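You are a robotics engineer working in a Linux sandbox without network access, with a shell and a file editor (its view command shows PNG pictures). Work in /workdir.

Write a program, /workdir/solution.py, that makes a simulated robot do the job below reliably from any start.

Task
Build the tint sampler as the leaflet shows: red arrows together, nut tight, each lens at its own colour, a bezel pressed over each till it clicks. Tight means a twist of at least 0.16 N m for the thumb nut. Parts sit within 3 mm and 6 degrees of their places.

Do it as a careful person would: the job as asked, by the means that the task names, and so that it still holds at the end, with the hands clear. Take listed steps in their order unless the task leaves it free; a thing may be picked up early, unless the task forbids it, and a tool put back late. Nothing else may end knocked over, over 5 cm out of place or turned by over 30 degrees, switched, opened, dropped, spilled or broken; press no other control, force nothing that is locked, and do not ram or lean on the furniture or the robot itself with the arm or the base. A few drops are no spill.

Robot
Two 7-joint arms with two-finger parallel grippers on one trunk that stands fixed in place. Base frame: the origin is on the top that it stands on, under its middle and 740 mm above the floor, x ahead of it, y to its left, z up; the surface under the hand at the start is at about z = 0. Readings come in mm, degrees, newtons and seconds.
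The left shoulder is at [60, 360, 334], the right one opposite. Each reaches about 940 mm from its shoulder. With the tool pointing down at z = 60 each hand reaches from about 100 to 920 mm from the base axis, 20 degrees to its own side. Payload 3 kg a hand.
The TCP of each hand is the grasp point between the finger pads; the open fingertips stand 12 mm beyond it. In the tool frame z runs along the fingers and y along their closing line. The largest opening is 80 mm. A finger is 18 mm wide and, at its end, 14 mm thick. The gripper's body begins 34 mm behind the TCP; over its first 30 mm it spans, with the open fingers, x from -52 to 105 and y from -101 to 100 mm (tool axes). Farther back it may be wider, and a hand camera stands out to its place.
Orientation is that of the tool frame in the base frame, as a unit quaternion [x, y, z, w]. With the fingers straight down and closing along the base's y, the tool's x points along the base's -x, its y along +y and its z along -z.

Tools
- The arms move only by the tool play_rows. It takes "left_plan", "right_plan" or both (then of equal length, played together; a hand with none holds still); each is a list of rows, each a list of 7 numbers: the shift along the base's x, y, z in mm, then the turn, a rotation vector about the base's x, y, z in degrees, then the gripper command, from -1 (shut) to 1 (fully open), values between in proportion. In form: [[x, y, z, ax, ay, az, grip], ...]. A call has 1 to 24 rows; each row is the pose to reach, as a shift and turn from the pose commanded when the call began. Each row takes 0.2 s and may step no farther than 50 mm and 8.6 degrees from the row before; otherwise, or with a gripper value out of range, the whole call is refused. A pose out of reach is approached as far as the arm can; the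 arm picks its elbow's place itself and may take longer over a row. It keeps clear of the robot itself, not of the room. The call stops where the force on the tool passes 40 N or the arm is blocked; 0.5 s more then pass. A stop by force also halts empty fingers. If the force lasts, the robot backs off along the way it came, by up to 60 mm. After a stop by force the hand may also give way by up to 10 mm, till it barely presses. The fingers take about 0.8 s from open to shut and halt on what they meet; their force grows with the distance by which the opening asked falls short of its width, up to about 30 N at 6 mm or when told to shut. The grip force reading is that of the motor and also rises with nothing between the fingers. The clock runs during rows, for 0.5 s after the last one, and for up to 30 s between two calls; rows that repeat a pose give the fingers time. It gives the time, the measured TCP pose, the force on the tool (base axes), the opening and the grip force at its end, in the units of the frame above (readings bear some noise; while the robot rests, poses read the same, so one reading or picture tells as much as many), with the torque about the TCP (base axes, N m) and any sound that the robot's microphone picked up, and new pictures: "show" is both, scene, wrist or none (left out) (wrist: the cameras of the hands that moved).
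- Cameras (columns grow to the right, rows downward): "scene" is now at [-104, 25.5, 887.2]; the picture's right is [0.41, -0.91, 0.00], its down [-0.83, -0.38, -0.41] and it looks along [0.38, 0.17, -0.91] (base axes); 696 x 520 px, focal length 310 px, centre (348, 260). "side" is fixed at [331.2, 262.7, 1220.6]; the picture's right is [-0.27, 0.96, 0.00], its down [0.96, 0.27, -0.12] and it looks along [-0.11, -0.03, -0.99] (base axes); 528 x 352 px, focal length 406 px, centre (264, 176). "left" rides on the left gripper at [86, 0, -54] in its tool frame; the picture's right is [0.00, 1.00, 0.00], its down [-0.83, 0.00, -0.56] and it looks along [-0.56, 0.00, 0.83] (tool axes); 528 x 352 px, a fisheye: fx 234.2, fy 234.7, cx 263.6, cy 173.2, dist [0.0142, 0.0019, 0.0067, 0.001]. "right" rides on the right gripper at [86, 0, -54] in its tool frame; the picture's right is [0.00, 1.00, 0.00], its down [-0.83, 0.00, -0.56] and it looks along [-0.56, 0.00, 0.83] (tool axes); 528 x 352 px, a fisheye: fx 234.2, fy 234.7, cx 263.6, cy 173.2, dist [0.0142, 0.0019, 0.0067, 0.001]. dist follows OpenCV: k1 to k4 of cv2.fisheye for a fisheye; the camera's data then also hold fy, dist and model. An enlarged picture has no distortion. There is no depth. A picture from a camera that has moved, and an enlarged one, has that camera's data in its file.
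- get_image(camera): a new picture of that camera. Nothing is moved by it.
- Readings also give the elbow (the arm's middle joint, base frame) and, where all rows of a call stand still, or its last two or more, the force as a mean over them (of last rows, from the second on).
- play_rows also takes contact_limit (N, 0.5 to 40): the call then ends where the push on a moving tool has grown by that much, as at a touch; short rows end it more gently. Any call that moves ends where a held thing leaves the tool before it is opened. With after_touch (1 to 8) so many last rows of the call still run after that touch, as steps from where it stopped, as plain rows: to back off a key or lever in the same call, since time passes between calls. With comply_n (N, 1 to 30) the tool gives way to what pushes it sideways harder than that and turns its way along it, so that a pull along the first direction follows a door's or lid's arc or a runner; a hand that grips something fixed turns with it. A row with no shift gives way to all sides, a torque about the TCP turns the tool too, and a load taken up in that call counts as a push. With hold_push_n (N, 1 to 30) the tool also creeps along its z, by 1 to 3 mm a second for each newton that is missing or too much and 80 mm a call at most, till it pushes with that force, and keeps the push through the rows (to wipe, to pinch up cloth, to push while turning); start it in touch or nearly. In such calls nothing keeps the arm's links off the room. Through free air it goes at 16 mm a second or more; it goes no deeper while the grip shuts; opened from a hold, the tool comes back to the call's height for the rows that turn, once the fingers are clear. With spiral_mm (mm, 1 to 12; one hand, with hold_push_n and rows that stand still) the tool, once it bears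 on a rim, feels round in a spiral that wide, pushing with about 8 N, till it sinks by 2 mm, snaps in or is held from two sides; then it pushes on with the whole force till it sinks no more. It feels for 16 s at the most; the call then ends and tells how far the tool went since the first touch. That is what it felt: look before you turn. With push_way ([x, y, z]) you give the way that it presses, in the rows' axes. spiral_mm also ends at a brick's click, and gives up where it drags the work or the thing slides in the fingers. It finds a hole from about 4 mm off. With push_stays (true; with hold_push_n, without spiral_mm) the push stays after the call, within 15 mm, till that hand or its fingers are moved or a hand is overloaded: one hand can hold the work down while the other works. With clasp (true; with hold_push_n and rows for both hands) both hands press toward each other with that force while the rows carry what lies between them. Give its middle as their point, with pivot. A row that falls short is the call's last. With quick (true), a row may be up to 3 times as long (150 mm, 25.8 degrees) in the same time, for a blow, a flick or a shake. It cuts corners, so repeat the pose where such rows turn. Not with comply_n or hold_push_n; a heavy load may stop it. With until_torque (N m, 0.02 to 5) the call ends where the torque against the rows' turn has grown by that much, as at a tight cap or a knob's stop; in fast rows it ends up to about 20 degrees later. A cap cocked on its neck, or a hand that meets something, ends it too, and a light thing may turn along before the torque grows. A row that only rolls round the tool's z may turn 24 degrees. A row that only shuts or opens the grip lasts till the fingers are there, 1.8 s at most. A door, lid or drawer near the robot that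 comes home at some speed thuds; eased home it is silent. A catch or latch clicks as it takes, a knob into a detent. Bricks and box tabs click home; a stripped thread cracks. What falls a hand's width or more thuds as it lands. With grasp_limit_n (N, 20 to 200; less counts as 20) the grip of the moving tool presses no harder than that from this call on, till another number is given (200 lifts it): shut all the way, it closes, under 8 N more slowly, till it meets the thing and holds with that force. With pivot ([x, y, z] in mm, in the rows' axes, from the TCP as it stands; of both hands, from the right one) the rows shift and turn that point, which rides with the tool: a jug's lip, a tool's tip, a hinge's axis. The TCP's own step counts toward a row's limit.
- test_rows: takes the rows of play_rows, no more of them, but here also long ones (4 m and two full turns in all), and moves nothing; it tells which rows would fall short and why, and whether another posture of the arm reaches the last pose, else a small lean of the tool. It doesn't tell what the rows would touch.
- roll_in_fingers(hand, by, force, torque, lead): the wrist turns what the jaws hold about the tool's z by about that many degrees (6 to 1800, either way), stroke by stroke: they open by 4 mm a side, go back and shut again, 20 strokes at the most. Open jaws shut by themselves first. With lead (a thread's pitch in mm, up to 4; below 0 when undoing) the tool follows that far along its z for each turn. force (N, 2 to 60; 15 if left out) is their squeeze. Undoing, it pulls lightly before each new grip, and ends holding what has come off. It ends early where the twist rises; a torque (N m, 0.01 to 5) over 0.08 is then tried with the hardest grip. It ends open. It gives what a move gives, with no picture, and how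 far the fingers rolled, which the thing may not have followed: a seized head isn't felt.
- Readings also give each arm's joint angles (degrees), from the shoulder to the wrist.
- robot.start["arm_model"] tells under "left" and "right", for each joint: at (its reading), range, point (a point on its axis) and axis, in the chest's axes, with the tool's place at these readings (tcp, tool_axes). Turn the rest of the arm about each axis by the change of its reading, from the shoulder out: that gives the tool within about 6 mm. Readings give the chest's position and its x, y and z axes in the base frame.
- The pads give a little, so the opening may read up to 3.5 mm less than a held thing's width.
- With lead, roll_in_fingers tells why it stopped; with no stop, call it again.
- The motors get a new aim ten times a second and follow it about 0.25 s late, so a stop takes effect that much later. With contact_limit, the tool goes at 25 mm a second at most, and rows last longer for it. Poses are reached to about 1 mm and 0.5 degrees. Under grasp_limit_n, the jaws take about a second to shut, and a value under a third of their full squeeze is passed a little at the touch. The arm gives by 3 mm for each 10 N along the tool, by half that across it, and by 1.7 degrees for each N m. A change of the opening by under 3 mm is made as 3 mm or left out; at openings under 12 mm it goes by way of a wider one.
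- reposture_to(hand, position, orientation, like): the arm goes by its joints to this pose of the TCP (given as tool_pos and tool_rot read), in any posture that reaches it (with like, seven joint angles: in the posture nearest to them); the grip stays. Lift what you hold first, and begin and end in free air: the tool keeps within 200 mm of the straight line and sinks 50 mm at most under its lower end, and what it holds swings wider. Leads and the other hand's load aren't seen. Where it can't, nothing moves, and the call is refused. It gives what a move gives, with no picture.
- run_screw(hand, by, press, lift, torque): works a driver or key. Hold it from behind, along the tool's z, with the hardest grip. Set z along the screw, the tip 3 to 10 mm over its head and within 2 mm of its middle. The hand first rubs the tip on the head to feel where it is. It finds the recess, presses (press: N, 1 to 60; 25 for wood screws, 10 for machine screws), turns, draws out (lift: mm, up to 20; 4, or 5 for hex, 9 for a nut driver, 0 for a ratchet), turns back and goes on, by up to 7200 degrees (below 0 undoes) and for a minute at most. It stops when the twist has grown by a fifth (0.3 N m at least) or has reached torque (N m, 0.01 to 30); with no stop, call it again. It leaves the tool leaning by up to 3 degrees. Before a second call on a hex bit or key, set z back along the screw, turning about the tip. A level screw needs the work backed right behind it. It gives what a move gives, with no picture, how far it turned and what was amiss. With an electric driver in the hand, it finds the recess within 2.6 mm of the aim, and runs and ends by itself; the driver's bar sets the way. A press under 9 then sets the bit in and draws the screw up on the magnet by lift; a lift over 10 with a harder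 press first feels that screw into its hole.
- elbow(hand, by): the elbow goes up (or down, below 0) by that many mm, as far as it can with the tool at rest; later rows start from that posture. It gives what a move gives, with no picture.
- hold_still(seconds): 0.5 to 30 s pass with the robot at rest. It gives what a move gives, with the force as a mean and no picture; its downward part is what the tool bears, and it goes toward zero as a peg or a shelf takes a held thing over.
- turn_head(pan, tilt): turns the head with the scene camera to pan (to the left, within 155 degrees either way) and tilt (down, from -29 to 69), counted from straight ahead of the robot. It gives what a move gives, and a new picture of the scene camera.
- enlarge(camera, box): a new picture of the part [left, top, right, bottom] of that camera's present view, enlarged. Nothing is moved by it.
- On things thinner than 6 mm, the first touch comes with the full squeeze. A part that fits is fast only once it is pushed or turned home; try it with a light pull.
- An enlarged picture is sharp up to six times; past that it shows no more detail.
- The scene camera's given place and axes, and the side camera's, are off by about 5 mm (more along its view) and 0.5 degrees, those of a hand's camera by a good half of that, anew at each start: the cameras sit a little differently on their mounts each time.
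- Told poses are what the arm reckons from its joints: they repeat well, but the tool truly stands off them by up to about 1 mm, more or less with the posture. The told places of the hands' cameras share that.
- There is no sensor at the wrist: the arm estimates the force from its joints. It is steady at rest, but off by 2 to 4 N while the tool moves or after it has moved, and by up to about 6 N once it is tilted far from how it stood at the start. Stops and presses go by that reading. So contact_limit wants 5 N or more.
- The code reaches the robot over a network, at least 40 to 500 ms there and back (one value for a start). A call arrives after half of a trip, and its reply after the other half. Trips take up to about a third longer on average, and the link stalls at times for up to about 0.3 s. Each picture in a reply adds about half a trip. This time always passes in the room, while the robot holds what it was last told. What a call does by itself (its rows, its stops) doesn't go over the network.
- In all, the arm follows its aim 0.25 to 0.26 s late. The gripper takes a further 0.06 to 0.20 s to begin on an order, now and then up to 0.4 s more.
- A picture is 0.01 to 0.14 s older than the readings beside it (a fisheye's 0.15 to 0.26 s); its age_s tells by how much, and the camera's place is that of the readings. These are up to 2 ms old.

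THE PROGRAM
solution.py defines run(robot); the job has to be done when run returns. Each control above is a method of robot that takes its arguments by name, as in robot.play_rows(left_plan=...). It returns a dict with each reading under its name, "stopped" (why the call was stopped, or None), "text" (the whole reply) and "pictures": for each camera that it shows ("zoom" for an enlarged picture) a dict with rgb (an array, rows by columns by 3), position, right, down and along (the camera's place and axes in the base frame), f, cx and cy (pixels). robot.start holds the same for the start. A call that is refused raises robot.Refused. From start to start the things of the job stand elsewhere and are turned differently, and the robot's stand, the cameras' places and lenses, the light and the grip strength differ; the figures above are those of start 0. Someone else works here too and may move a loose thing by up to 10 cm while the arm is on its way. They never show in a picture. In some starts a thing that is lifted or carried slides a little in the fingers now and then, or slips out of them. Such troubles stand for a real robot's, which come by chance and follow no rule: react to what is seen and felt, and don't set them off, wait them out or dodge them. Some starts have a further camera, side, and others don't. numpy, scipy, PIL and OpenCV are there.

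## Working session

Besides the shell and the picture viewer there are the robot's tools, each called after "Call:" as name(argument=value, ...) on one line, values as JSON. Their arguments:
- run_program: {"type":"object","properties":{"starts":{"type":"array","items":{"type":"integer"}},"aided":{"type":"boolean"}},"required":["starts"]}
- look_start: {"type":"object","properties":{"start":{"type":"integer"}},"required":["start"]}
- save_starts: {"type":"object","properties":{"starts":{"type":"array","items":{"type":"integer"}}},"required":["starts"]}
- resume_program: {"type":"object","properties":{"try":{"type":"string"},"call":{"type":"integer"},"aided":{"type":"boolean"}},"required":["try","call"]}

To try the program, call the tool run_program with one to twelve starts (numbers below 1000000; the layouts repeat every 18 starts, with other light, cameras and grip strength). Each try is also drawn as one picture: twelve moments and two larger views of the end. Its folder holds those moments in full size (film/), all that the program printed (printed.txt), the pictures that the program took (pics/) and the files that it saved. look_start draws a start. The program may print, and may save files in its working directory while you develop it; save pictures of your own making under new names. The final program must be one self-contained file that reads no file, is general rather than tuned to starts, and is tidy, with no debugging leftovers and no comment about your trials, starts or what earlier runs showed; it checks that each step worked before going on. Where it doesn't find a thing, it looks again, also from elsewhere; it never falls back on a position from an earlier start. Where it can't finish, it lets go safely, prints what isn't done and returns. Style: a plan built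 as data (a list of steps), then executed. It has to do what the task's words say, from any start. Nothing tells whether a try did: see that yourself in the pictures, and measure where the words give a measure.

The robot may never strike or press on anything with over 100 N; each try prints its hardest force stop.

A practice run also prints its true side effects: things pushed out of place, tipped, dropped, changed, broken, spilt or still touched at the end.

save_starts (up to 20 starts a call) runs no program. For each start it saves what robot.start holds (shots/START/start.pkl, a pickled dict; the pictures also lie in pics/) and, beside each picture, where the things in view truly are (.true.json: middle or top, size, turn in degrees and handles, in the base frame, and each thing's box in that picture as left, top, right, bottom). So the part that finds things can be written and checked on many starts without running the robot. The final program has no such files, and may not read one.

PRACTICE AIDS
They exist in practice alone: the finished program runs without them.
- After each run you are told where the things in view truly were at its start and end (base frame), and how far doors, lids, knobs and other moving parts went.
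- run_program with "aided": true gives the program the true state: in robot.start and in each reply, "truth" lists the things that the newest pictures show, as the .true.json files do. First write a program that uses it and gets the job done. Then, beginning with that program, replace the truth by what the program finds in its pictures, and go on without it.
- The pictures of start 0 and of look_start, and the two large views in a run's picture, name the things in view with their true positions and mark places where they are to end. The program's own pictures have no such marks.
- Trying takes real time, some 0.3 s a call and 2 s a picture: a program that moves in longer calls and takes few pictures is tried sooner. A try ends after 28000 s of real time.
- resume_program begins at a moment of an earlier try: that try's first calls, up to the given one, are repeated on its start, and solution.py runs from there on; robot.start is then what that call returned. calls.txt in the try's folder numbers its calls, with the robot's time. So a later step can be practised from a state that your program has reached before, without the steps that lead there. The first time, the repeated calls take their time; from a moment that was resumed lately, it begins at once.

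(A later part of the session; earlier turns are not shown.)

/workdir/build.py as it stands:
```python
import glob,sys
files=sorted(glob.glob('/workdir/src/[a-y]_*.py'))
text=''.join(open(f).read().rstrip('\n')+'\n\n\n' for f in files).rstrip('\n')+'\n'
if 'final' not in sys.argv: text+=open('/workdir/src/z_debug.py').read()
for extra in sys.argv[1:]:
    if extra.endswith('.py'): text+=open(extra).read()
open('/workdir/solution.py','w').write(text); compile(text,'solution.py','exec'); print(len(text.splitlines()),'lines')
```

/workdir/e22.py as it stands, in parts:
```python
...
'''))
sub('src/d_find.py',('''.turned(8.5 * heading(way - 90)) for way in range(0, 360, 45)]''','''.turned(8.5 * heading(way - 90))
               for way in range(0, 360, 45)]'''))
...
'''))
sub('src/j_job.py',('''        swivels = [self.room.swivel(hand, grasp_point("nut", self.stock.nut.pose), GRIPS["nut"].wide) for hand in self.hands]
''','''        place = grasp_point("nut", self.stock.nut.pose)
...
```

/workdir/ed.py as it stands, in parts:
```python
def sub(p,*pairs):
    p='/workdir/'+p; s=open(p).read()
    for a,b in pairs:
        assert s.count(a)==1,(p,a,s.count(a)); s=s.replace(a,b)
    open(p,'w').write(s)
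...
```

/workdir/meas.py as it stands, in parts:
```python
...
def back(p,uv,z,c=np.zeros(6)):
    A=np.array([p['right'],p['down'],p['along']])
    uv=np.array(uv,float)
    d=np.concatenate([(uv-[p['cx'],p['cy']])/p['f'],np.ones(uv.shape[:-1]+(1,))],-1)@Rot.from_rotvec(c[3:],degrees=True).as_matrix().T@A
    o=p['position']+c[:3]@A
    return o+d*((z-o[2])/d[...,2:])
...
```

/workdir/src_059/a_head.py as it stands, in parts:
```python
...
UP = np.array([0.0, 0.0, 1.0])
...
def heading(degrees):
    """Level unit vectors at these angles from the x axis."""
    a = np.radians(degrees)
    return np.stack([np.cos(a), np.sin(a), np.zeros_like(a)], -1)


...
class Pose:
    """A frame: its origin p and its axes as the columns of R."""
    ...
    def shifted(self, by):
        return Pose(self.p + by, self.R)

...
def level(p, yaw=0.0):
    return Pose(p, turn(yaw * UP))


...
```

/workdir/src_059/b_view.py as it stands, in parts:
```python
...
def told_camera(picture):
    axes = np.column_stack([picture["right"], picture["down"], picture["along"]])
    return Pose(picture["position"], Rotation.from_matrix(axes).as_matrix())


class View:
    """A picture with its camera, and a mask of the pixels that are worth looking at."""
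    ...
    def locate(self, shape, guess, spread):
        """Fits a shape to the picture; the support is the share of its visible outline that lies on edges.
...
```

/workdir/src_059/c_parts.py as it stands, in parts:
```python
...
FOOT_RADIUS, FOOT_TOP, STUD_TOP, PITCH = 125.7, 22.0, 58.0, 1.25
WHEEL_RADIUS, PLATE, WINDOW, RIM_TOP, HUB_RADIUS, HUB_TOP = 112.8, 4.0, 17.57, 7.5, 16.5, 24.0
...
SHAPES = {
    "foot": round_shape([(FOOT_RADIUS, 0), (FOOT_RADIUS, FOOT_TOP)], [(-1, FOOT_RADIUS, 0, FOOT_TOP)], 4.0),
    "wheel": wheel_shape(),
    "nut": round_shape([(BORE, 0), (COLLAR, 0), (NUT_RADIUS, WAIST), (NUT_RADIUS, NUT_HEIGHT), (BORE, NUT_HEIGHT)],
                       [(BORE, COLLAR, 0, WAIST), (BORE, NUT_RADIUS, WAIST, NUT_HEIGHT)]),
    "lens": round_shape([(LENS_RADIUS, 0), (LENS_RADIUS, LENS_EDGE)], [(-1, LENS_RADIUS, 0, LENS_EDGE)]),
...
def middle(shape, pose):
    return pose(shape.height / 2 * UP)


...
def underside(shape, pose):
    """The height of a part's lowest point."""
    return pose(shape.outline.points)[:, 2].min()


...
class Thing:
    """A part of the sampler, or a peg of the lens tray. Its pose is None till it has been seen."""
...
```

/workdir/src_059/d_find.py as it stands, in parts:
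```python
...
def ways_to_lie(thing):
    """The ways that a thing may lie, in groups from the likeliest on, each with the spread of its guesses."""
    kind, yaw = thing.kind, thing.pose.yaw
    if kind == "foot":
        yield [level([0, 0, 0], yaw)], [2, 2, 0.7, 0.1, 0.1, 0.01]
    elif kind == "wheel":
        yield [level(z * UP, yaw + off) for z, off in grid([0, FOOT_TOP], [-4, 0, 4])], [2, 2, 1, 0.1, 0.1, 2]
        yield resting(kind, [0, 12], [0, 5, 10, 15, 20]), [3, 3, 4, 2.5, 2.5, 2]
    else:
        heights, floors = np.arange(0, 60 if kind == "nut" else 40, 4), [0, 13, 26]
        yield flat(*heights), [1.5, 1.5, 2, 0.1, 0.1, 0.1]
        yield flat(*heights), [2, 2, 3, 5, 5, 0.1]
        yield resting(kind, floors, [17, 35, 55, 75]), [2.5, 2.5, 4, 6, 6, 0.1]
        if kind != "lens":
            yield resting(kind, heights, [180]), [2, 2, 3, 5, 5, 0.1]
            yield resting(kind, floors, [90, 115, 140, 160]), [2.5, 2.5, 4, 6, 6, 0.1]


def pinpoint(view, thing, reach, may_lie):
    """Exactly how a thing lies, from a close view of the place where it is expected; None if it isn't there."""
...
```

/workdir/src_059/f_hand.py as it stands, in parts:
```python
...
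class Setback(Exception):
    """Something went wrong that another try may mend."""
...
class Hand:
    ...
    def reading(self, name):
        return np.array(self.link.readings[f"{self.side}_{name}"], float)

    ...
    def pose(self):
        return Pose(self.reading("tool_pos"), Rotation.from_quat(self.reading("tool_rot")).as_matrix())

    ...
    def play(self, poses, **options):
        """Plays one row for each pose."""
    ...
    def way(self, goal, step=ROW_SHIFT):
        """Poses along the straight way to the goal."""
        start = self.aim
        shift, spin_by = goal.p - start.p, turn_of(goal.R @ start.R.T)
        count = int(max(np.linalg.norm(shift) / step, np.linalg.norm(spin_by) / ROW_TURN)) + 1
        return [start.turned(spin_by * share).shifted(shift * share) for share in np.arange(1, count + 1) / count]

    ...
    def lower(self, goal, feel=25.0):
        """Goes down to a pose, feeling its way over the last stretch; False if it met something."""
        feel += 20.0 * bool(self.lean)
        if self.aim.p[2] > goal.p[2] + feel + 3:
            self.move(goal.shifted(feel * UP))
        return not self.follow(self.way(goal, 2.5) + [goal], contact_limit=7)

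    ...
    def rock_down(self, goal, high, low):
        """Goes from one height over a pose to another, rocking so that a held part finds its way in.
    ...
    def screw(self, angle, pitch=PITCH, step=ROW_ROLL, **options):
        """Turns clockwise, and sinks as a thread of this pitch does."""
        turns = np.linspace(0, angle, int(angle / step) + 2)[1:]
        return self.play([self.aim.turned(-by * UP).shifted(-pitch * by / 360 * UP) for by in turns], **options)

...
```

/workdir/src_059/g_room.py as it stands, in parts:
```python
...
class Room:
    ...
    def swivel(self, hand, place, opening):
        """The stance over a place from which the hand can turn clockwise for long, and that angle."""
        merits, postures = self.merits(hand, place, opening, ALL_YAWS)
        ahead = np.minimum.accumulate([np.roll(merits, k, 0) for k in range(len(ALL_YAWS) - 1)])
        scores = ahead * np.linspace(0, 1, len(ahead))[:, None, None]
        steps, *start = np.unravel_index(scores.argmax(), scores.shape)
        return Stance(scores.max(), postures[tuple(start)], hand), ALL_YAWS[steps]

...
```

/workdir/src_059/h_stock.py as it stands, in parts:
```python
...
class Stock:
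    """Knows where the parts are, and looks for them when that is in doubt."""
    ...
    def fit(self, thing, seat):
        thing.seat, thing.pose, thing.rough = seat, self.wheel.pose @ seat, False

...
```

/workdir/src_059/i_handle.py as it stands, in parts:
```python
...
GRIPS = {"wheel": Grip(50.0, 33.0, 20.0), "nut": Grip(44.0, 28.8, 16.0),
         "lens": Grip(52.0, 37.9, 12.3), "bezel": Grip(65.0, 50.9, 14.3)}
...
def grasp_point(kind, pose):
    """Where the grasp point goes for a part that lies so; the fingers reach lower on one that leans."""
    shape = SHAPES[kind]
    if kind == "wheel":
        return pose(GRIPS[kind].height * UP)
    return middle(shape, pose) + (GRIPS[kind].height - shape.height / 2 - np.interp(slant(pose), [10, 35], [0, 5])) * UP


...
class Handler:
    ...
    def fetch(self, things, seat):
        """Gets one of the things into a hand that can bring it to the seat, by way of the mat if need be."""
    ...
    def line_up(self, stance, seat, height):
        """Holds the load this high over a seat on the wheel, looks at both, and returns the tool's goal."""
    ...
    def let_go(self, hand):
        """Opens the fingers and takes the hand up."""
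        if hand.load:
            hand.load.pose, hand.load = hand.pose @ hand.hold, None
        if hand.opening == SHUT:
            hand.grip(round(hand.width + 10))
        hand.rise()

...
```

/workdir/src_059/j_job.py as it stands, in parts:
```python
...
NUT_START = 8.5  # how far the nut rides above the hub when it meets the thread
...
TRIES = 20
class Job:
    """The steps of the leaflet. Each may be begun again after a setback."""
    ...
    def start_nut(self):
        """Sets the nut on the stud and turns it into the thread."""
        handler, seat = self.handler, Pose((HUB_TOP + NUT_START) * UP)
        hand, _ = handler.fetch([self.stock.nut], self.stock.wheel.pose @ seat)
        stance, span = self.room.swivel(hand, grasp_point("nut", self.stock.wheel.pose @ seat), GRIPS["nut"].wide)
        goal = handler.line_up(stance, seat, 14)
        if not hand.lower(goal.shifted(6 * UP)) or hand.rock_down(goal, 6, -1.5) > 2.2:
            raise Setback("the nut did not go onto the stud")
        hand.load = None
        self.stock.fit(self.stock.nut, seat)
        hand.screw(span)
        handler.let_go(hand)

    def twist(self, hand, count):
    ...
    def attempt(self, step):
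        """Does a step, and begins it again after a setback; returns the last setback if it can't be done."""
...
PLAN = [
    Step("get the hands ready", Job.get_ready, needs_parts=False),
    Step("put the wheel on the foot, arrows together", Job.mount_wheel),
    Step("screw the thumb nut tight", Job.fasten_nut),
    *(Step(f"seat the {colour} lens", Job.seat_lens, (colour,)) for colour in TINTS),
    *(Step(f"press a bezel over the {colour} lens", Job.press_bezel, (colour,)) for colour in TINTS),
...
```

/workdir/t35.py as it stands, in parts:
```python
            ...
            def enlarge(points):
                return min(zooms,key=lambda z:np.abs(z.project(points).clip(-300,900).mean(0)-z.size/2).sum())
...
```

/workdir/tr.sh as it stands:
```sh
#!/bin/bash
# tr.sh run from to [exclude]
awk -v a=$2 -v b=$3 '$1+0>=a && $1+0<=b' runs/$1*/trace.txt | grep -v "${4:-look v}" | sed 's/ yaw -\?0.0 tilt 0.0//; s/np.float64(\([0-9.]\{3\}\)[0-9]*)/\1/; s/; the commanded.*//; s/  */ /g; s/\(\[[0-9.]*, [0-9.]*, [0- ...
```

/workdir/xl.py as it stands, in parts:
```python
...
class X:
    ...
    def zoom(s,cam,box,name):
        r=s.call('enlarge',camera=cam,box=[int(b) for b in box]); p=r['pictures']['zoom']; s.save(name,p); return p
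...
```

```bash
cd /workdir && cat > solution.py <<'E'
import numpy as np
def run(robot):
    def st(tag, r):
        t = [(x.get('name'), x.get('middle')) for x in (r.get('truth') or []) if 'nut' in str(x) or 'wheel' in str(x)]
        print(tag, r['left_tool_pos'], 'F', r['left_wrist_force'], 'T', r['left_wrist_torque'], 'w', r['left_width'], r.get('stopped'), r.get('heard'), t)
    st('start', robot.start)
    r = robot.play_rows(left_plan=[[0, 0, 0, 0, 0, 0, -1]] * 2, show='wrist'); st('still', r)
    robot.enlarge(camera='left', box=[190, 150, 340, 300])
    for k in range(5):
        r = robot.play_rows(left_plan=[[0, 0, 1, 0, 0, 0, -1]] * 3); st('pull', r)
E
```

```text
(no output)
```

Call:
resume_program(try="059_start1122", call=55, aided=true)

```text
start 1122: the program ran to its end; ended at 132 s after 7 calls; force stops 0; side effects: ts knob is still touched; picture: runs/061_start1122/film.png
truly, at the start (base frame, mm): sampler foot middle [340.0, 180.0, 29.0], turned -90.0 degrees; lens wheel middle [342.0, 540.0, 12.0], turned 104.0 degrees; tinted lens disc middle [307.0, -87.0, 23.0], turned -86.0 degrees; tinted lens disc middle [231.0, -148.0, 23.0], turned -94.0 degrees; tinted lens disc middle [300.0, -225.0, 23.0], turned -90.0 degrees; tinted lens disc middle [231.0, -17.0, 23.0], turned -96.0 degrees; tinted lens disc middle [231.0, -226.0, 23.0], turned -94.0 degrees; tinted lens disc middle [295.0, -152.0, 23.0], turned -89.0 degrees; tinted lens disc middle [230.0, -85.0, 23.0], turned -90.0 degrees; tinted lens disc middle [295.0, -18.0, 23.0], turned -98.0 degrees; thumb nut middle [518.0, 292.0, 8.0], turned 105.0 degrees; bezel ring middle [541.0, -62.0, 5.0], turned -129.0 degrees; bezel ring middle [386.0, -87.0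, 5.0], turned -90.0 degrees; bezel ring middle [457.0, -246.0, 5.0], turned -69.0 degrees; bezel ring middle [347.0, -302.0, 5.0], turned -107.0 degrees; bezel ring middle [427.0, -1.0, 5.0], turned 142.0 degrees
truly, at the end (base frame, mm): sampler foot middle [340.0, 180.0, 29.0], turned -90.0 degrees; lens wheel middle [340.0, 180.0, 34.0], turned -90.0 degrees; tinted lens disc middle [307.0, -87.0, 23.0], turned -86.0 degrees; tinted lens disc middle [231.0, -148.0, 23.0], turned -94.0 degrees; tinted lens disc middle [300.0, -225.0, 23.0], turned -90.0 degrees; tinted lens disc middle [231.0, -17.0, 23.0], turned -96.0 degrees; tinted lens disc middle [231.0, -226.0, 23.0], turned -94.0 degrees; tinted lens disc middle [295.0, -152.0, 23.0], turned -89.0 degrees; tinted lens disc middle [230.0, -85.0, 23.0], turned -90.0 degrees; tinted lens disc middle [295.0, -18.0, 23.0], turned -98.0 degrees; thumb nut middle [339.0, 178.0, 66.0], turned -120.0 degrees; bezel ring middle [541.0, -62.0, 5.0], turned -129.0 degrees; bezel ring middle [386.0, -87.0, 5.0], turned -90.0 degrees; bezel ring middle [457.0, -246.0, 5.0], turned -69.0 degrees; bezel ring middle [347.0, -302.0, 5.0], turned -107.0 degrees; bezel ring middle [427.0, -1.0, 5.0], turned 142.0 degrees
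start [340.0, 178.0, 72.2] F [-1.1, 2.0, 17.6] T [-0.16, 0.16, 0.01] w 28.3 None None [('lens wheel', None), ('thumb nut', None)]
still [340.3, 177.9, 72.2] F [-0.2, 1.6, 17.5] T [-0.19, 0.2, -0.02] w 28.3 None None [('lens wheel', None), ('thumb nut', None)]
pull [340.2, 177.8, 72.2] F [2.6, 1.2, 10.3] T [-0.24, 0.16, -0.04] w 28.3 None None [('lens wheel', None), ('thumb nut', None)]
pull [339.5, 178.1, 72.2] F [0.8, -1.7, 5.1] T [0.02, 0.06, -0.06] w 28.3 None None [('lens wheel', None), ('thumb nut', None)]
pull [339.5, 178.1, 72.3] F [0.8, -0.9, 0.3] T [-0.01, 0.16, -0.05] w 28.3 None None [('lens wheel', None), ('thumb nut', None)]
pull [339.3, 178.1, 73.2] F [1.7, -0.9, -1.5] T [0.05, 0.28, 0.0] w 28.3 None None [('lens wheel', None), ('thumb nut', None)]
pull [339.2, 178.2, 74.1] F [1.1, -0.7, -1.5] T [0.04, 0.2, -0.05] w 28.3 None None [('lens wheel', None), ('thumb nut', None)]
```

Call:
resume_program(try="059_start1151", call=66, aided=true)

```text
start 1151: the program ran to its end; ended at 140 s after 7 calls; force stops 0; side effects: ts knob is still touched; picture: runs/062_start1151/film.png
truly, at the start (base frame, mm): sampler foot middle [361.0, 164.0, 29.0], turned -91.0 degrees; lens wheel middle [269.0, 512.0, 12.0], turned 108.0 degrees; tinted lens disc middle [295.0, -87.0, 23.0], turned -91.0 degrees; tinted lens disc middle [230.0, -155.0, 23.0], turned -90.0 degrees; tinted lens disc middle [297.0, -222.0, 23.0], turned -90.0 degrees; tinted lens disc middle [227.0, -18.0, 23.0], turned -81.0 degrees; tinted lens disc middle [232.0, -229.0, 23.0], turned -96.0 degrees; tinted lens disc middle [300.0, -155.0, 23.0], turned -90.0 degrees; tinted lens disc middle [230.0, -85.0, 23.0], turned -90.0 degrees; tinted lens disc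 middle [295.0, -11.0, 23.0], turned -96.0 degrees; thumb nut middle [452.0, 325.0, 8.0], turned -92.0 degrees; bezel ring middle [114.0, -211.0, 5.0], turned 159.0 degrees; bezel ring middle [355.0, -291.0, 5.0], turned -108.0 degrees; bezel ring middle [141.0, -33.0, 5.0], turned -22.0 degrees; bezel ring middle [247.0, -370.0, 5.0], turned 65.0 degrees; bezel ring middle [414.0, -81.0, 5.0], turned -70.0 degrees
truly, at the end (base frame, mm): sampler foot middle [361.0, 164.0, 29.0], turned -91.0 degrees; lens wheel middle [361.0, 164.0, 34.0], turned -92.0 degrees; tinted lens disc middle [295.0, -87.0, 23.0], turned -91.0 degrees; tinted lens disc middle [230.0, -155.0, 23.0], turned -90.0 degrees; tinted lens disc middle [297.0, -222.0, 23.0], turned -90.0 degrees; tinted lens disc middle [227.0, -18.0, 23.0], turned -81.0 degrees; tinted lens disc middle [232.0, -229.0, 23.0], turned -96.0 degrees; tinted lens disc middle [300.0, -155.0, 23.0], turned -90.0 degrees; tinted lens disc middle [230.0, -85.0, 23.0], turned -90.0 degrees; tinted lens disc middle [295.0, -11.0, 23.0], turned -96.0 degrees; thumb nut middle [360.0, 162.0, 65.0], turned -166.0 degrees; bezel ring middle [114.0, -211.0, 5.0], turned 159.0 degrees; bezel ring middle [355.0, -291.0, 5.0], turned -108.0 degrees; bezel ring middle [141.0, -33.0, 5.0], turned -22.0 degrees; bezel ring middle [247.0, -370.0, 5.0], turned 65.0 degrees; bezel ring middle [414.0, -81.0, 5.0], turned -70.0 degrees
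start [357.7, 161.2, 72.0] F [-6.7, 1.7, 22.9] T [-0.11, 0.16, -0.05] w 28.5 None None [('lens wheel', None), ('thumb nut', None)]
still [358.2, 161.2, 72.1] F [-5.0, 2.1, 21.9] T [-0.11, 0.15, -0.05] w 28.5 None None [('lens wheel', None), ('thumb nut', None)]
pull [358.5, 161.4, 72.1] F [-3.5, 1.7, 16.7] T [-0.14, 0.12, -0.07] w 28.5 None None [('lens wheel', None), ('thumb nut', None)]
pull [358.6, 161.5, 72.1] F [-2.2, 0.8, 11.5] T [-0.18, 0.08, -0.08] w 28.5 None None [('lens wheel', None), ('thumb nut', None)]
pull [358.7, 161.9, 72.1] F [-1.0, 0.6, 6.4] T [-0.21, 0.05, -0.09] w 28.5 None None [('lens wheel', None), ('thumb nut', None)]
pull [358.8, 161.9, 72.1] F [-0.6, 2.0, 0.8] T [-0.2, -0.02, -0.15] w 28.5 None None [('lens wheel', None), ('thumb nut', None)]
pull [358.6, 162.0, 73.2] F [-0.6, 2.0, 0.0] T [-0.25, -0.03, -0.13] w 28.5 None None [('lens wheel', None), ('thumb nut', None)]
```

```bash
cd /workdir && python - <<'E'
from ed import sub
sub('src/j_job.py',
('''hand.rock_down(goal, 6, -1.5) > 2.2:
            raise Setback("the nut did not go onto the stud")
        hand.load = None
        self.stock.fit(self.stock.nut, seat)
        hand.screw(span)
        handler.let_go(hand)
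''','''hand.rock_down(goal, 6, -1.5) > 1.5:
            raise Setback("the nut did not go onto the stud")
        hand.screw(span)
        if not self.holds_fast(hand):
            raise Setback("the nut did not catch the thread")
        hand.load = None
        self.stock.fit(self.stock.nut, seat)
        handler.let_go(hand)

    def holds_fast(self, hand):
        """Pulls lightly at the nut. If it is in the thread, the sampler's weight holds the hand back."""
        low = hand.pose
        for lift in (2.5, 4.0, 8.0):
            hand.play([low.shifted(lift * UP)] * 3)
            if hand.reading("wrist_force")[2] < -9:
                hand.play(hand.way(low, 1.5) + [low])
                return True
        return False
'''))
sub('src/d_find.py',
('''        heights, floors = np.arange(0, 60 if kind == "nut" else 40, 4), [0, 13, 26]
''','''        heights, floors = np.arange(0, 60 if kind == "nut" else 40, 4), [0, 13, 26]
        floors += [FOOT_TOP + HUB_TOP] * (kind == "nut")
'''))
E
python build.py final && cat > t90.py <<'E'
import sys,json,cv2,numpy as np,time
sys.path.insert(0,'/workdir')
from solution import *
np.set_printoptions(precision=1,suppress=True)
def load(run,n):
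    d=json.load(open(f'runs/{run}/pics/{n}.json')); d['rgb']=cv2.imread(f'runs/{run}/pics/{n}.png')[...,::-1]
    return View(d,told_camera(d))
import glob,re
for run,n,c in (('059_start1122','079_zoom',(340,180)),('059_start1151','099_zoom',(361,164))):
    names=[n]
    for f in sorted(glob.glob(f'runs/{run}/pics/*zoom.json')):
        d=json.load(open(f))
        if d['position'][2]<230 and f[-13:-5]!=n and int(re.findall(r'(\d+)_zoom',f)[0])>int(n[:3]): names.append(f.split('/')[-1][:-5])
    for n in names[:7]:
        v=load(run,n)
        st=Stock.__new__(Stock); st.foot,st.wheel,st.nut=Thing('foot'),Thing('wheel',pose=level([*c,22],-90)),Thing('nut',pose=level([*c,54]))
        st.parts=[st.foot,st.wheel,st.nut]; st.fit(st.wheel,Pose([0,0,0])); st.fit(st.foot,Pose(-22*UP))
        t=time.time(); p=pinpoint(v,st.nut,35,st.may_lie)
        print(run,n,v.camera.p,p and (p.p,middle(SHAPES['nut'],p),round(p.tilt),round(underside(SHAPES['nut'],p),1),round(v.locate(SHAPES['nut'],p,np.array([.5,.5,.5,1,1,.1])).support,2)),round(time.time()-t,1))
E
python t90.py; grep -n "nut" src/d_find.py
```

```text
2067 lines
059_start1122 079_zoom [296.3 104.5 143.3] (array([343.7, 179. ,  51.7]), array([345.5, 173.4,  56.3]), 52, np.float64(43.8), 0.8) 3.2
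059_start1122 1067_zoom [362.4 261.  144.1] None 1.7
059_start1122 1135_zoom [316.9 262.1 143.6] None 1.7
059_start1122 1204_zoom [317.7 261.6 144.1] None 1.6
059_start1122 1272_zoom [317.9 261.6 143.5] None 1.6
059_start1122 1341_zoom [317.9 262.  144. ] None 1.6
059_start1122 1409_zoom [383.3 252.6 143.4] None 1.9
059_start1151 099_zoom [300.3 101.9 143.4] (array([363.4, 161.9,  50.1]), array([358.5, 158.6,  54.7]), 52, np.float64(42.1), 0.88) 3.1
059_start1151 1020_zoom [380.6 246.9 143.3] (array([355. , 142.5,  31.3]), array([350.2, 139. ,  36. ]), 52, np.float64(23.5), 0.58) 2.0
059_start1151 1088_zoom [383.  243.4 143.1] (array([362.2, 166.8,  56.7]), array([357.5, 163.1,  61.2]), 53, np.float64(48.5), 0.73) 1.9
059_start1151 1156_zoom [382.8 243.2 143.9] (array([354.4, 144.3,  31.6]), array([349.7, 140.8,  36.3]), 52, np.float64(23.8), 0.6) 2.0
059_start1151 1224_zoom [383.3 243.6 143.4] (array([362.2, 166.6,  56.9]), array([357.4, 163. ,  61.3]), 53, np.float64(48.6), 0.72) 2.1
059_start1151 1291_zoom [338.9 243.3 143.4] (array([360.1, 163.3,  54.2]), array([355.4, 159.7,  58.8]), 52, np.float64(46.3), 0.61) 2.5
059_start1151 1359_zoom [338.8 243.4 144.1] (array([359.9, 164.3,  55.1]), array([355.1, 160.8,  59.7]), 52, np.float64(47.1), 0.6) 2.5
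89:    """The nut is red but for the collar on its underside. Other parts, seen edge-on, could be any straight edges."""
91:    if kind != "nut":
173:    "nut": (flat(0), [90, 180], 0.5),
183:    The red of an arrow or of the nut leaves no doubt, and adds to the support.
188:    fits = [Fit(pose, support - 0.002 * slant(pose) * (kind != "nut"))
199:            support += 0.2 * (kind in ("foot", "wheel", "nut"))
235:        heights, floors = np.arange(0, 60 if kind == "nut" else 40, 4), [0, 13, 26]
236:        floors += [FOOT_TOP + HUB_TOP] * (kind == "nut")
```

```bash
cd /workdir && cat > x21.py <<'E'

PLAN[:] = PLAN[:3]; TRIES = 8
_N = {'n': 0}
_orig_start, _orig_fast = Job.start_nut, Job.holds_fast
def _fast(self, hand):
    r = _orig_fast(self, hand); print('  fast', r, hand.reading('wrist_force'), 'z', hand.pose.p[2]); return r
Job.holds_fast = _fast
def _sn(self):
    _N['n'] += 1
    if _N['n'] > 2: return _orig_start(self)
    handler, seat = self.handler, Pose((HUB_TOP + NUT_START) * UP)
    hand, _ = handler.fetch([self.stock.nut], self.stock.wheel.pose @ seat)
    stance, span = self.room.swivel(hand, grasp_point("nut", self.stock.wheel.pose @ seat), GRIPS["nut"].wide)
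    goal = handler.line_up(stance, seat, 14).shifted((4.0 if _N['n'] == 1 else 3.0) * heading(hand.yaw + 90))
    hand.lower(goal.shifted(6 * UP)); print('  rock', hand.rock_down(goal, 6, 1.0))
    if _N['n'] == 1:
        hand.screw(60)
        if not self.holds_fast(hand): raise Setback("the nut did not catch the thread")
    hand.load = None
    self.stock.fit(self.stock.nut, seat)
    handler.let_go(hand)
Job.start_nut = _sn
def run(robot):
    job = Job(robot)
    for step in PLAN: print(step.title, '->', job.attempt(step))
E
python build.py x21.py
```

```text
2147 lines
```

Call:
run_program(starts=[1122,1151])

```text
start 1122: the program ran to its end; ended at 530 s after 236 calls; force stops 0; side effects: none; picture: runs/063_start1122/film.png
truly, at the start (base frame, mm): sampler foot middle [340.0, 180.0, 29.0], turned -90.0 degrees; lens wheel middle [342.0, 540.0, 12.0], turned 104.0 degrees; tinted lens disc middle [307.0, -87.0, 23.0], turned -86.0 degrees; tinted lens disc middle [231.0, -148.0, 23.0], turned -94.0 degrees; tinted lens disc middle [300.0, -225.0, 23.0], turned -90.0 degrees; tinted lens disc middle [231.0, -17.0, 23.0], turned -96.0 degrees; tinted lens disc middle [231.0, -226.0, 23.0], turned -94.0 degrees; tinted lens disc middle [295.0, -152.0, 23.0], turned -89.0 degrees; tinted lens disc middle [230.0, -85.0, 23.0], turned -90.0 degrees; tinted lens disc middle [295.0, -18.0, 23.0], turned -98.0 degrees; thumb nut middle [518.0, 292.0, 8.0], turned 105.0 degrees; bezel ring middle [541.0, -62.0, 5.0], turned -129.0 degrees; bezel ring middle [386.0, -87.0, 5.0], turned -90.0 degrees; bezel ring middle [457.0, -246.0, 5.0], turned -69.0 degrees; bezel ring middle [347.0, -302.0, 5.0], turned -107.0 degrees; bezel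 ring middle [427.0, -1.0, 5.0], turned 142.0 degrees
truly, at the end (base frame, mm): sampler foot middle [340.0, 180.0, 29.0], turned -90.0 degrees; lens wheel middle [340.0, 180.0, 34.0], turned -91.0 degrees; tinted lens disc middle [307.0, -87.0, 23.0], turned -86.0 degrees; tinted lens disc middle [231.0, -148.0, 23.0], turned -94.0 degrees; tinted lens disc middle [300.0, -225.0, 23.0], turned -90.0 degrees; tinted lens disc middle [231.0, -17.0, 23.0], turned -96.0 degrees; tinted lens disc middle [231.0, -226.0, 23.0], turned -94.0 degrees; tinted lens disc middle [295.0, -152.0, 23.0], turned -89.0 degrees; tinted lens disc middle [230.0, -85.0, 23.0], turned -90.0 degrees; tinted lens disc middle [295.0, -18.0, 23.0], turned -98.0 degrees; thumb nut middle [340.0, 180.0, 54.0], turned 17.0 degrees; bezel ring middle [541.0, -62.0, 5.0], turned -129.0 degrees; bezel ring middle [386.0, -87.0, 5.0], turned -90.0 degrees; bezel ring middle [457.0, -246.0, 5.0], turned -69.0 degrees; bezel ring middle [347.0, -302.0, 5.0], turned -107.0 degrees; bezel ring middle [427.0, -1.0, 5.0], turned 142.0 degrees
get the hands ready -> None
put the wheel on the foot, arrows together -> None
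  rock 1.4260106175425733
  fast False [ 1.5 -0.5 -2.1] z 80.5
screw the thumb nut tight: the nut did not catch the thread
  rock 1.3834163868678502
screw the thumb nut tight: the nut is not where it was
  fast True [-3.6 -1.3  0.5] z 68.8
screw the thumb nut tight -> None

start 1151: the program ran to its end; ended at 579 s after 312 calls; force stops 0; side effects: none; picture: runs/063_start1151/film.png
truly, at the start (base frame, mm): sampler foot middle [361.0, 164.0, 29.0], turned -91.0 degrees; lens wheel middle [269.0, 512.0, 12.0], turned 108.0 degrees; tinted lens disc middle [295.0, -87.0, 23.0], turned -91.0 degrees; tinted lens disc middle [230.0, -155.0, 23.0], turned -90.0 degrees; tinted lens disc middle [297.0, -222.0, 23.0], turned -90.0 degrees; tinted lens disc middle [227.0, -18.0, 23.0], turned -81.0 degrees; tinted lens disc middle [232.0, -229.0, 23.0], turned -96.0 degrees; tinted lens disc middle [300.0, -155.0, 23.0], turned -90.0 degrees; tinted lens disc middle [230.0, -85.0, 23.0], turned -90.0 degrees; tinted lens disc middle [295.0, -11.0, 23.0], turned -96.0 degrees; thumb nut middle [452.0, 325.0, 8.0], turned -92.0 degrees; bezel ring middle [114.0, -211.0, 5.0], turned 159.0 degrees; bezel ring middle [355.0, -291.0, 5.0], turned -108.0 degrees; bezel ring middle [141.0, -33.0, 5.0], turned -22.0 degrees; bezel ring middle [247.0, -370.0, 5.0], turned 65.0 degrees; bezel ring middle [414.0, -81.0, 5.0], turned -70.0 degrees
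truly, at the end (base frame, mm): sampler foot middle [360.0, 165.0, 29.0], turned -91.0 degrees; lens wheel middle [361.0, 164.0, 34.0], turned -93.0 degrees; tinted lens disc middle [295.0, -87.0, 23.0], turned -91.0 degrees; tinted lens disc middle [230.0, -155.0, 23.0], turned -90.0 degrees; tinted lens disc middle [297.0, -222.0, 23.0], turned -90.0 degrees; tinted lens disc middle [227.0, -18.0, 23.0], turned -81.0 degrees; tinted lens disc middle [232.0, -229.0, 23.0], turned -96.0 degrees; tinted lens disc middle [300.0, -155.0, 23.0], turned -90.0 degrees; tinted lens disc middle [230.0, -85.0, 23.0], turned -90.0 degrees; tinted lens disc middle [295.0, -11.0, 23.0], turned -96.0 degrees; thumb nut middle [360.0, 165.0, 54.0], turned 53.0 degrees; bezel ring middle [114.0, -211.0, 5.0], turned 159.0 degrees; bezel ring middle [355.0, -291.0, 5.0], turned -108.0 degrees; bezel ring middle [141.0, -33.0, 5.0], turned -22.0 degrees; bezel ring middle [247.0, -370.0, 5.0], turned 65.0 degrees; bezel ring middle [414.0, -81.0, 5.0], turned -70.0 degrees
get the hands ready -> None
put the wheel on the foot, arrows together -> None
  rock 1.6147138799255885
  fast False [-0.9  0.4 -1.3] z 80.4
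screw the thumb nut tight: the nut did not catch the thread
  rock 1.9470864055023895
screw the thumb nut tight -> None
```

```bash
cd /workdir; python build.py final; for s in 1122 1151; do echo == $s; W=150 ./tr.sh 063_start$s 100 900 "look v\|travel\|round\|  wheel\|screw [0-9]" | head -50; done
```

```text
2067 lines
== 1122
 111.8 hold [-0.39 -0. 15.55] tilt 179.2 sup 0.80 w 28.6
 119.5 rock (6, 1.0) 1.43 xy [ 0.04 -0.14] F [-0.1 -0.3 -2.6] w 28.6
 125.3 SETBACK the nut did not catch the thread call 60
 128.1 REFUSED reposture_to was refused: it found no way there; nothing moved call 62
 131.3 REFUSED reposture_to was refused: it found no way there; nothing moved call 63
 141.2 letgo nut [160. 160.3 17. ] lean 0 tilt 1 F [0.7 1.7 0.3]
 147.1 sight nut [160.15 160.65 -0.39] was [160.27 160.22 0. ] [0.88, 0.88, 0.72..] v007_nut
 159.6 REFUSED reposture_to was refused: it found no way there; nothing moved call 76
 159.6 REFUSED reposture_to was refused: it found no way there; nothing moved call 76
 170.7 hold [-0.6 0.03 15.91] tilt 179.2 sup 0.78 w 28.6
 178.4 rock (6, 1.0) 1.38 xy [-0.06 -0.28] F [ 1.8 -0.1 0. ] w 28.6
 178.4 FIT nut [179.7 22.35 -55.88] tilt 0.0
 183.8 sight nut None was [340.13 180.58 55.5 ] [0.44] v009_nut
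 183.8 SETBACK the nut is not where it was call 89
 190.2 sight foot [339.94 180.42 0.37] yaw 180.0 tilt 0.0 was [340.13 180.58 1. ] [1.0] v010_foot
 190.2 inspect [('foot', 2.0, 340.0, 181.0, 1.0), ('nut', 0.79, 317.0, 137.0, 30.0)]
 203.9 survey [('nut', 317.0, 137.0), ('bezel', 569.0, -198.0), ('bezel', 458.0, -249.0), ('bezel', 349.0, -306.0), ('bezel', 429.0, -3.0), ('bezel', 
 240.2 sight nut [314.9 133.57 27.57] yaw -0.3 tilt 9.5 was [316.62 136.74 29.87] [0.44, 0.44, 0.48..] v011_nut
 266.2 letgo nut [160. 120.4 17.1] lean 0 tilt 10 F [-1.4 -1.9 0.1]
 271.4 sight nut [161.78 121.9 -0.29] was [160.49 120.44 0. ] [0.89, 0.88, 0.68..] v012_nut
 293.6 hold [-0.61 0.1 16.21] tilt 179.2 sup 0.75 w 28.6
 301.3 rock (6, -1.5) -1.82 xy [-0.17 -0.8 ] F [-1.1 -5.6 1.1] w 28.6
 309.1 FIT nut [177.27 60.94 -55.6 ] tilt 0.0
 320.9 sight nut [339.78 179.53 52.77] was [339.99 180.01 55.3 ] [0.79, 0.76, 0.6..] v014_nut
 344.2 sight nut [339.55 179.72 52.04] was [339.78 179.53 52.77] [0.8, 0.78, 0.76..] v015_nut
 367.9 sight nut [339.65 179.72 50.91] was [339.55 179.72 52.04] [0.78, 0.78, 0.56..] v016_nut
 392.3 sight nut [339.72 179.81 50.35] was [339.65 179.72 50.91] [0.83, 0.81, 0.67..] v017_nut
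 417.1 sight nut [339.81 179.96 49.5 ] was [339.72 179.81 50.35] [0.82, 0.8, 0.76..] v018_nut
 442.3 sight nut [339.69 179.79 48.03] was [339.81 179.96 49.5 ] [0.81, 0.83, 0.81..] v019_nut
 466.7 sight nut [339.62 179.74 47.41] was [339.69 179.79 48.03] [0.84, 0.83, 0.83..] v020_nut
 490.4 sight nut [339.65 179.75 46.72] was [339.62 179.74 47.41] [0.86, 0.84, 0.84..] v021_nut
 500.0 ! call 210 play_rows stopped in row 2 (right hand): the torque grew by the amount asked
 504.9 sight nut [339.62 179.86 46.54] was [339.65 179.75 46.72] [0.87, 0.86, 0.87..] v022_nut
 529.8 sight nut [339.75 179.78 46.4 ] was [339.62 179.86 46.54] [0.86, 0.85, 0.88..] v023_nut
== 1151
 116.7 hold [-1.16 0.02 15.28] tilt 179.2 sup 0.82 w 28.5
 124.4 rock (6, 1.0) 1.61 xy [0.23 0.2 ] F [1.2 1.2 0.3] w 28.5
 130.4 SETBACK the nut did not catch the thread call 67
 133.2 REFUSED reposture_to was refused: it found no way there; nothing moved call 69
 136.3 REFUSED reposture_to was refused: it found no way there; nothing moved call 70
 146.2 letgo nut [280.1 319.7 17. ] lean 0 tilt 1 F [-0.5 0.5 1.1]
 152.1 sight nut [279.1 320.1 -0.07] yaw 0.0 tilt 0.8 was [280.87 318.94 0. ] [0.86, 0.81, 0.48..] v007_nut
 167.2 REFUSED reposture_to was refused: it found no way there; nothing moved call 84
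 167.2 REFUSED reposture_to was refused: it found no way there; nothing moved call 84
 177.4 hold [-0.95 -0.01 15. ] tilt 177.4 sup 0.65 w 28.5
 185.3 rock (6, 1.0) 1.95 xy [ 0.26 -0.29] F [-1.3 -0.2 3.4] w 28.5
 185.3 FIT nut [ 88.48 -152.55 -55.68] tilt 0.8
 190.7 sight nut [360.37 164.45 53.76] was [360.21 163.5 55.61] [0.83, 0.81, 0.65..] v009_nut
 203.7 ! call 100 play_rows stopped in row 12 (left hand): the torque grew by the amount asked
 215.4 sight nut [359.52 164.67 53.27] was [360.37 164.45 53.76] [0.81, 0.81, 0.78..] v010_nut
 253.6 sight nut [359.66 164.58 53.01] was [359.52 164.67 53.27] [0.8, 0.81, 0.7..] v011_nut
 264.8 ! call 135 play_rows stopped in row 9 (left hand): the torque grew by the amount asked
 274.9 sight nut [359.9 165.01 51.97] was [359.66 164.58 53.01] [0.83, 0.83, 0.82..] v012_nut
 310.4 sight nut [359.94 164.92 51.82] was [359.9 165.01 51.97] [0.83, 0.81, 0.82..] v013_nut
 334.6 sight nut [359.77 164.66 50.72] was [359.94 164.92 51.82] [0.81, 0.8, 0.77..] v014_nut
 361.0 sight nut [359.81 164.73 50.02] was [359.77 164.66 50.72] [0.81, 0.78, 0.69..] v015_nut
 385.2 sight nut [359.55 164.3 49.07] was [359.81 164.73 50.02] [0.83, 0.83, 0.78..] v016_nut
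 398.6 ! call 197 play_rows stopped in row 12 (left hand): the torque grew by the amount asked
 410.8 sight nut [359.65 164.79 47.86] was [359.55 164.3 49.07] [0.81, 0.83, 0.81..] v017_nut
 446.6 sight nut [359.77 164.89 47.79] was [359.65 164.79 47.86] [0.81, 0.81, 0.8..] v018_nut
 471.7 sight nut [359.74 164.75 47.11] was [359.77 164.89 47.79] [0.83, 0.8, 0.79..] v019_nut
 482.4 ! call 241 play_rows stopped in row 5 (left hand): the torque grew by the amount asked
 491.9 sight nut [359.7 164.63 46.77] was [359.74 164.75 47.11] [0.83, 0.82, 0.81..] v020_nut
 529.6 sight nut [359.89 164.84 46.37] was [359.7 164.63 46.77] [0.83, 0.82, 0.8..] v021_nut
 539.6 ! call 278 play_rows stopped in row 3 (left hand): the torque grew by the amount asked
 546.8 sight nut [359.54 164.96 46.27] was [359.89 164.84 46.37] [0.82, 0.81, 0.81..] v022_nut
 578.7 sight nut [359.83 164.72 46.24] was [359.54 164.96 46.27] [0.83, 0.81, 0.8..] v023_nut
```

```bash
cd /workdir && python build.py final && cp solution.py solution_final_064.py && cp -r src src_064 && awk 'length>120' solution.py | wc -l && grep -c "_log\|pickle" solution.py
```

```text
2067 lines
0
0
```

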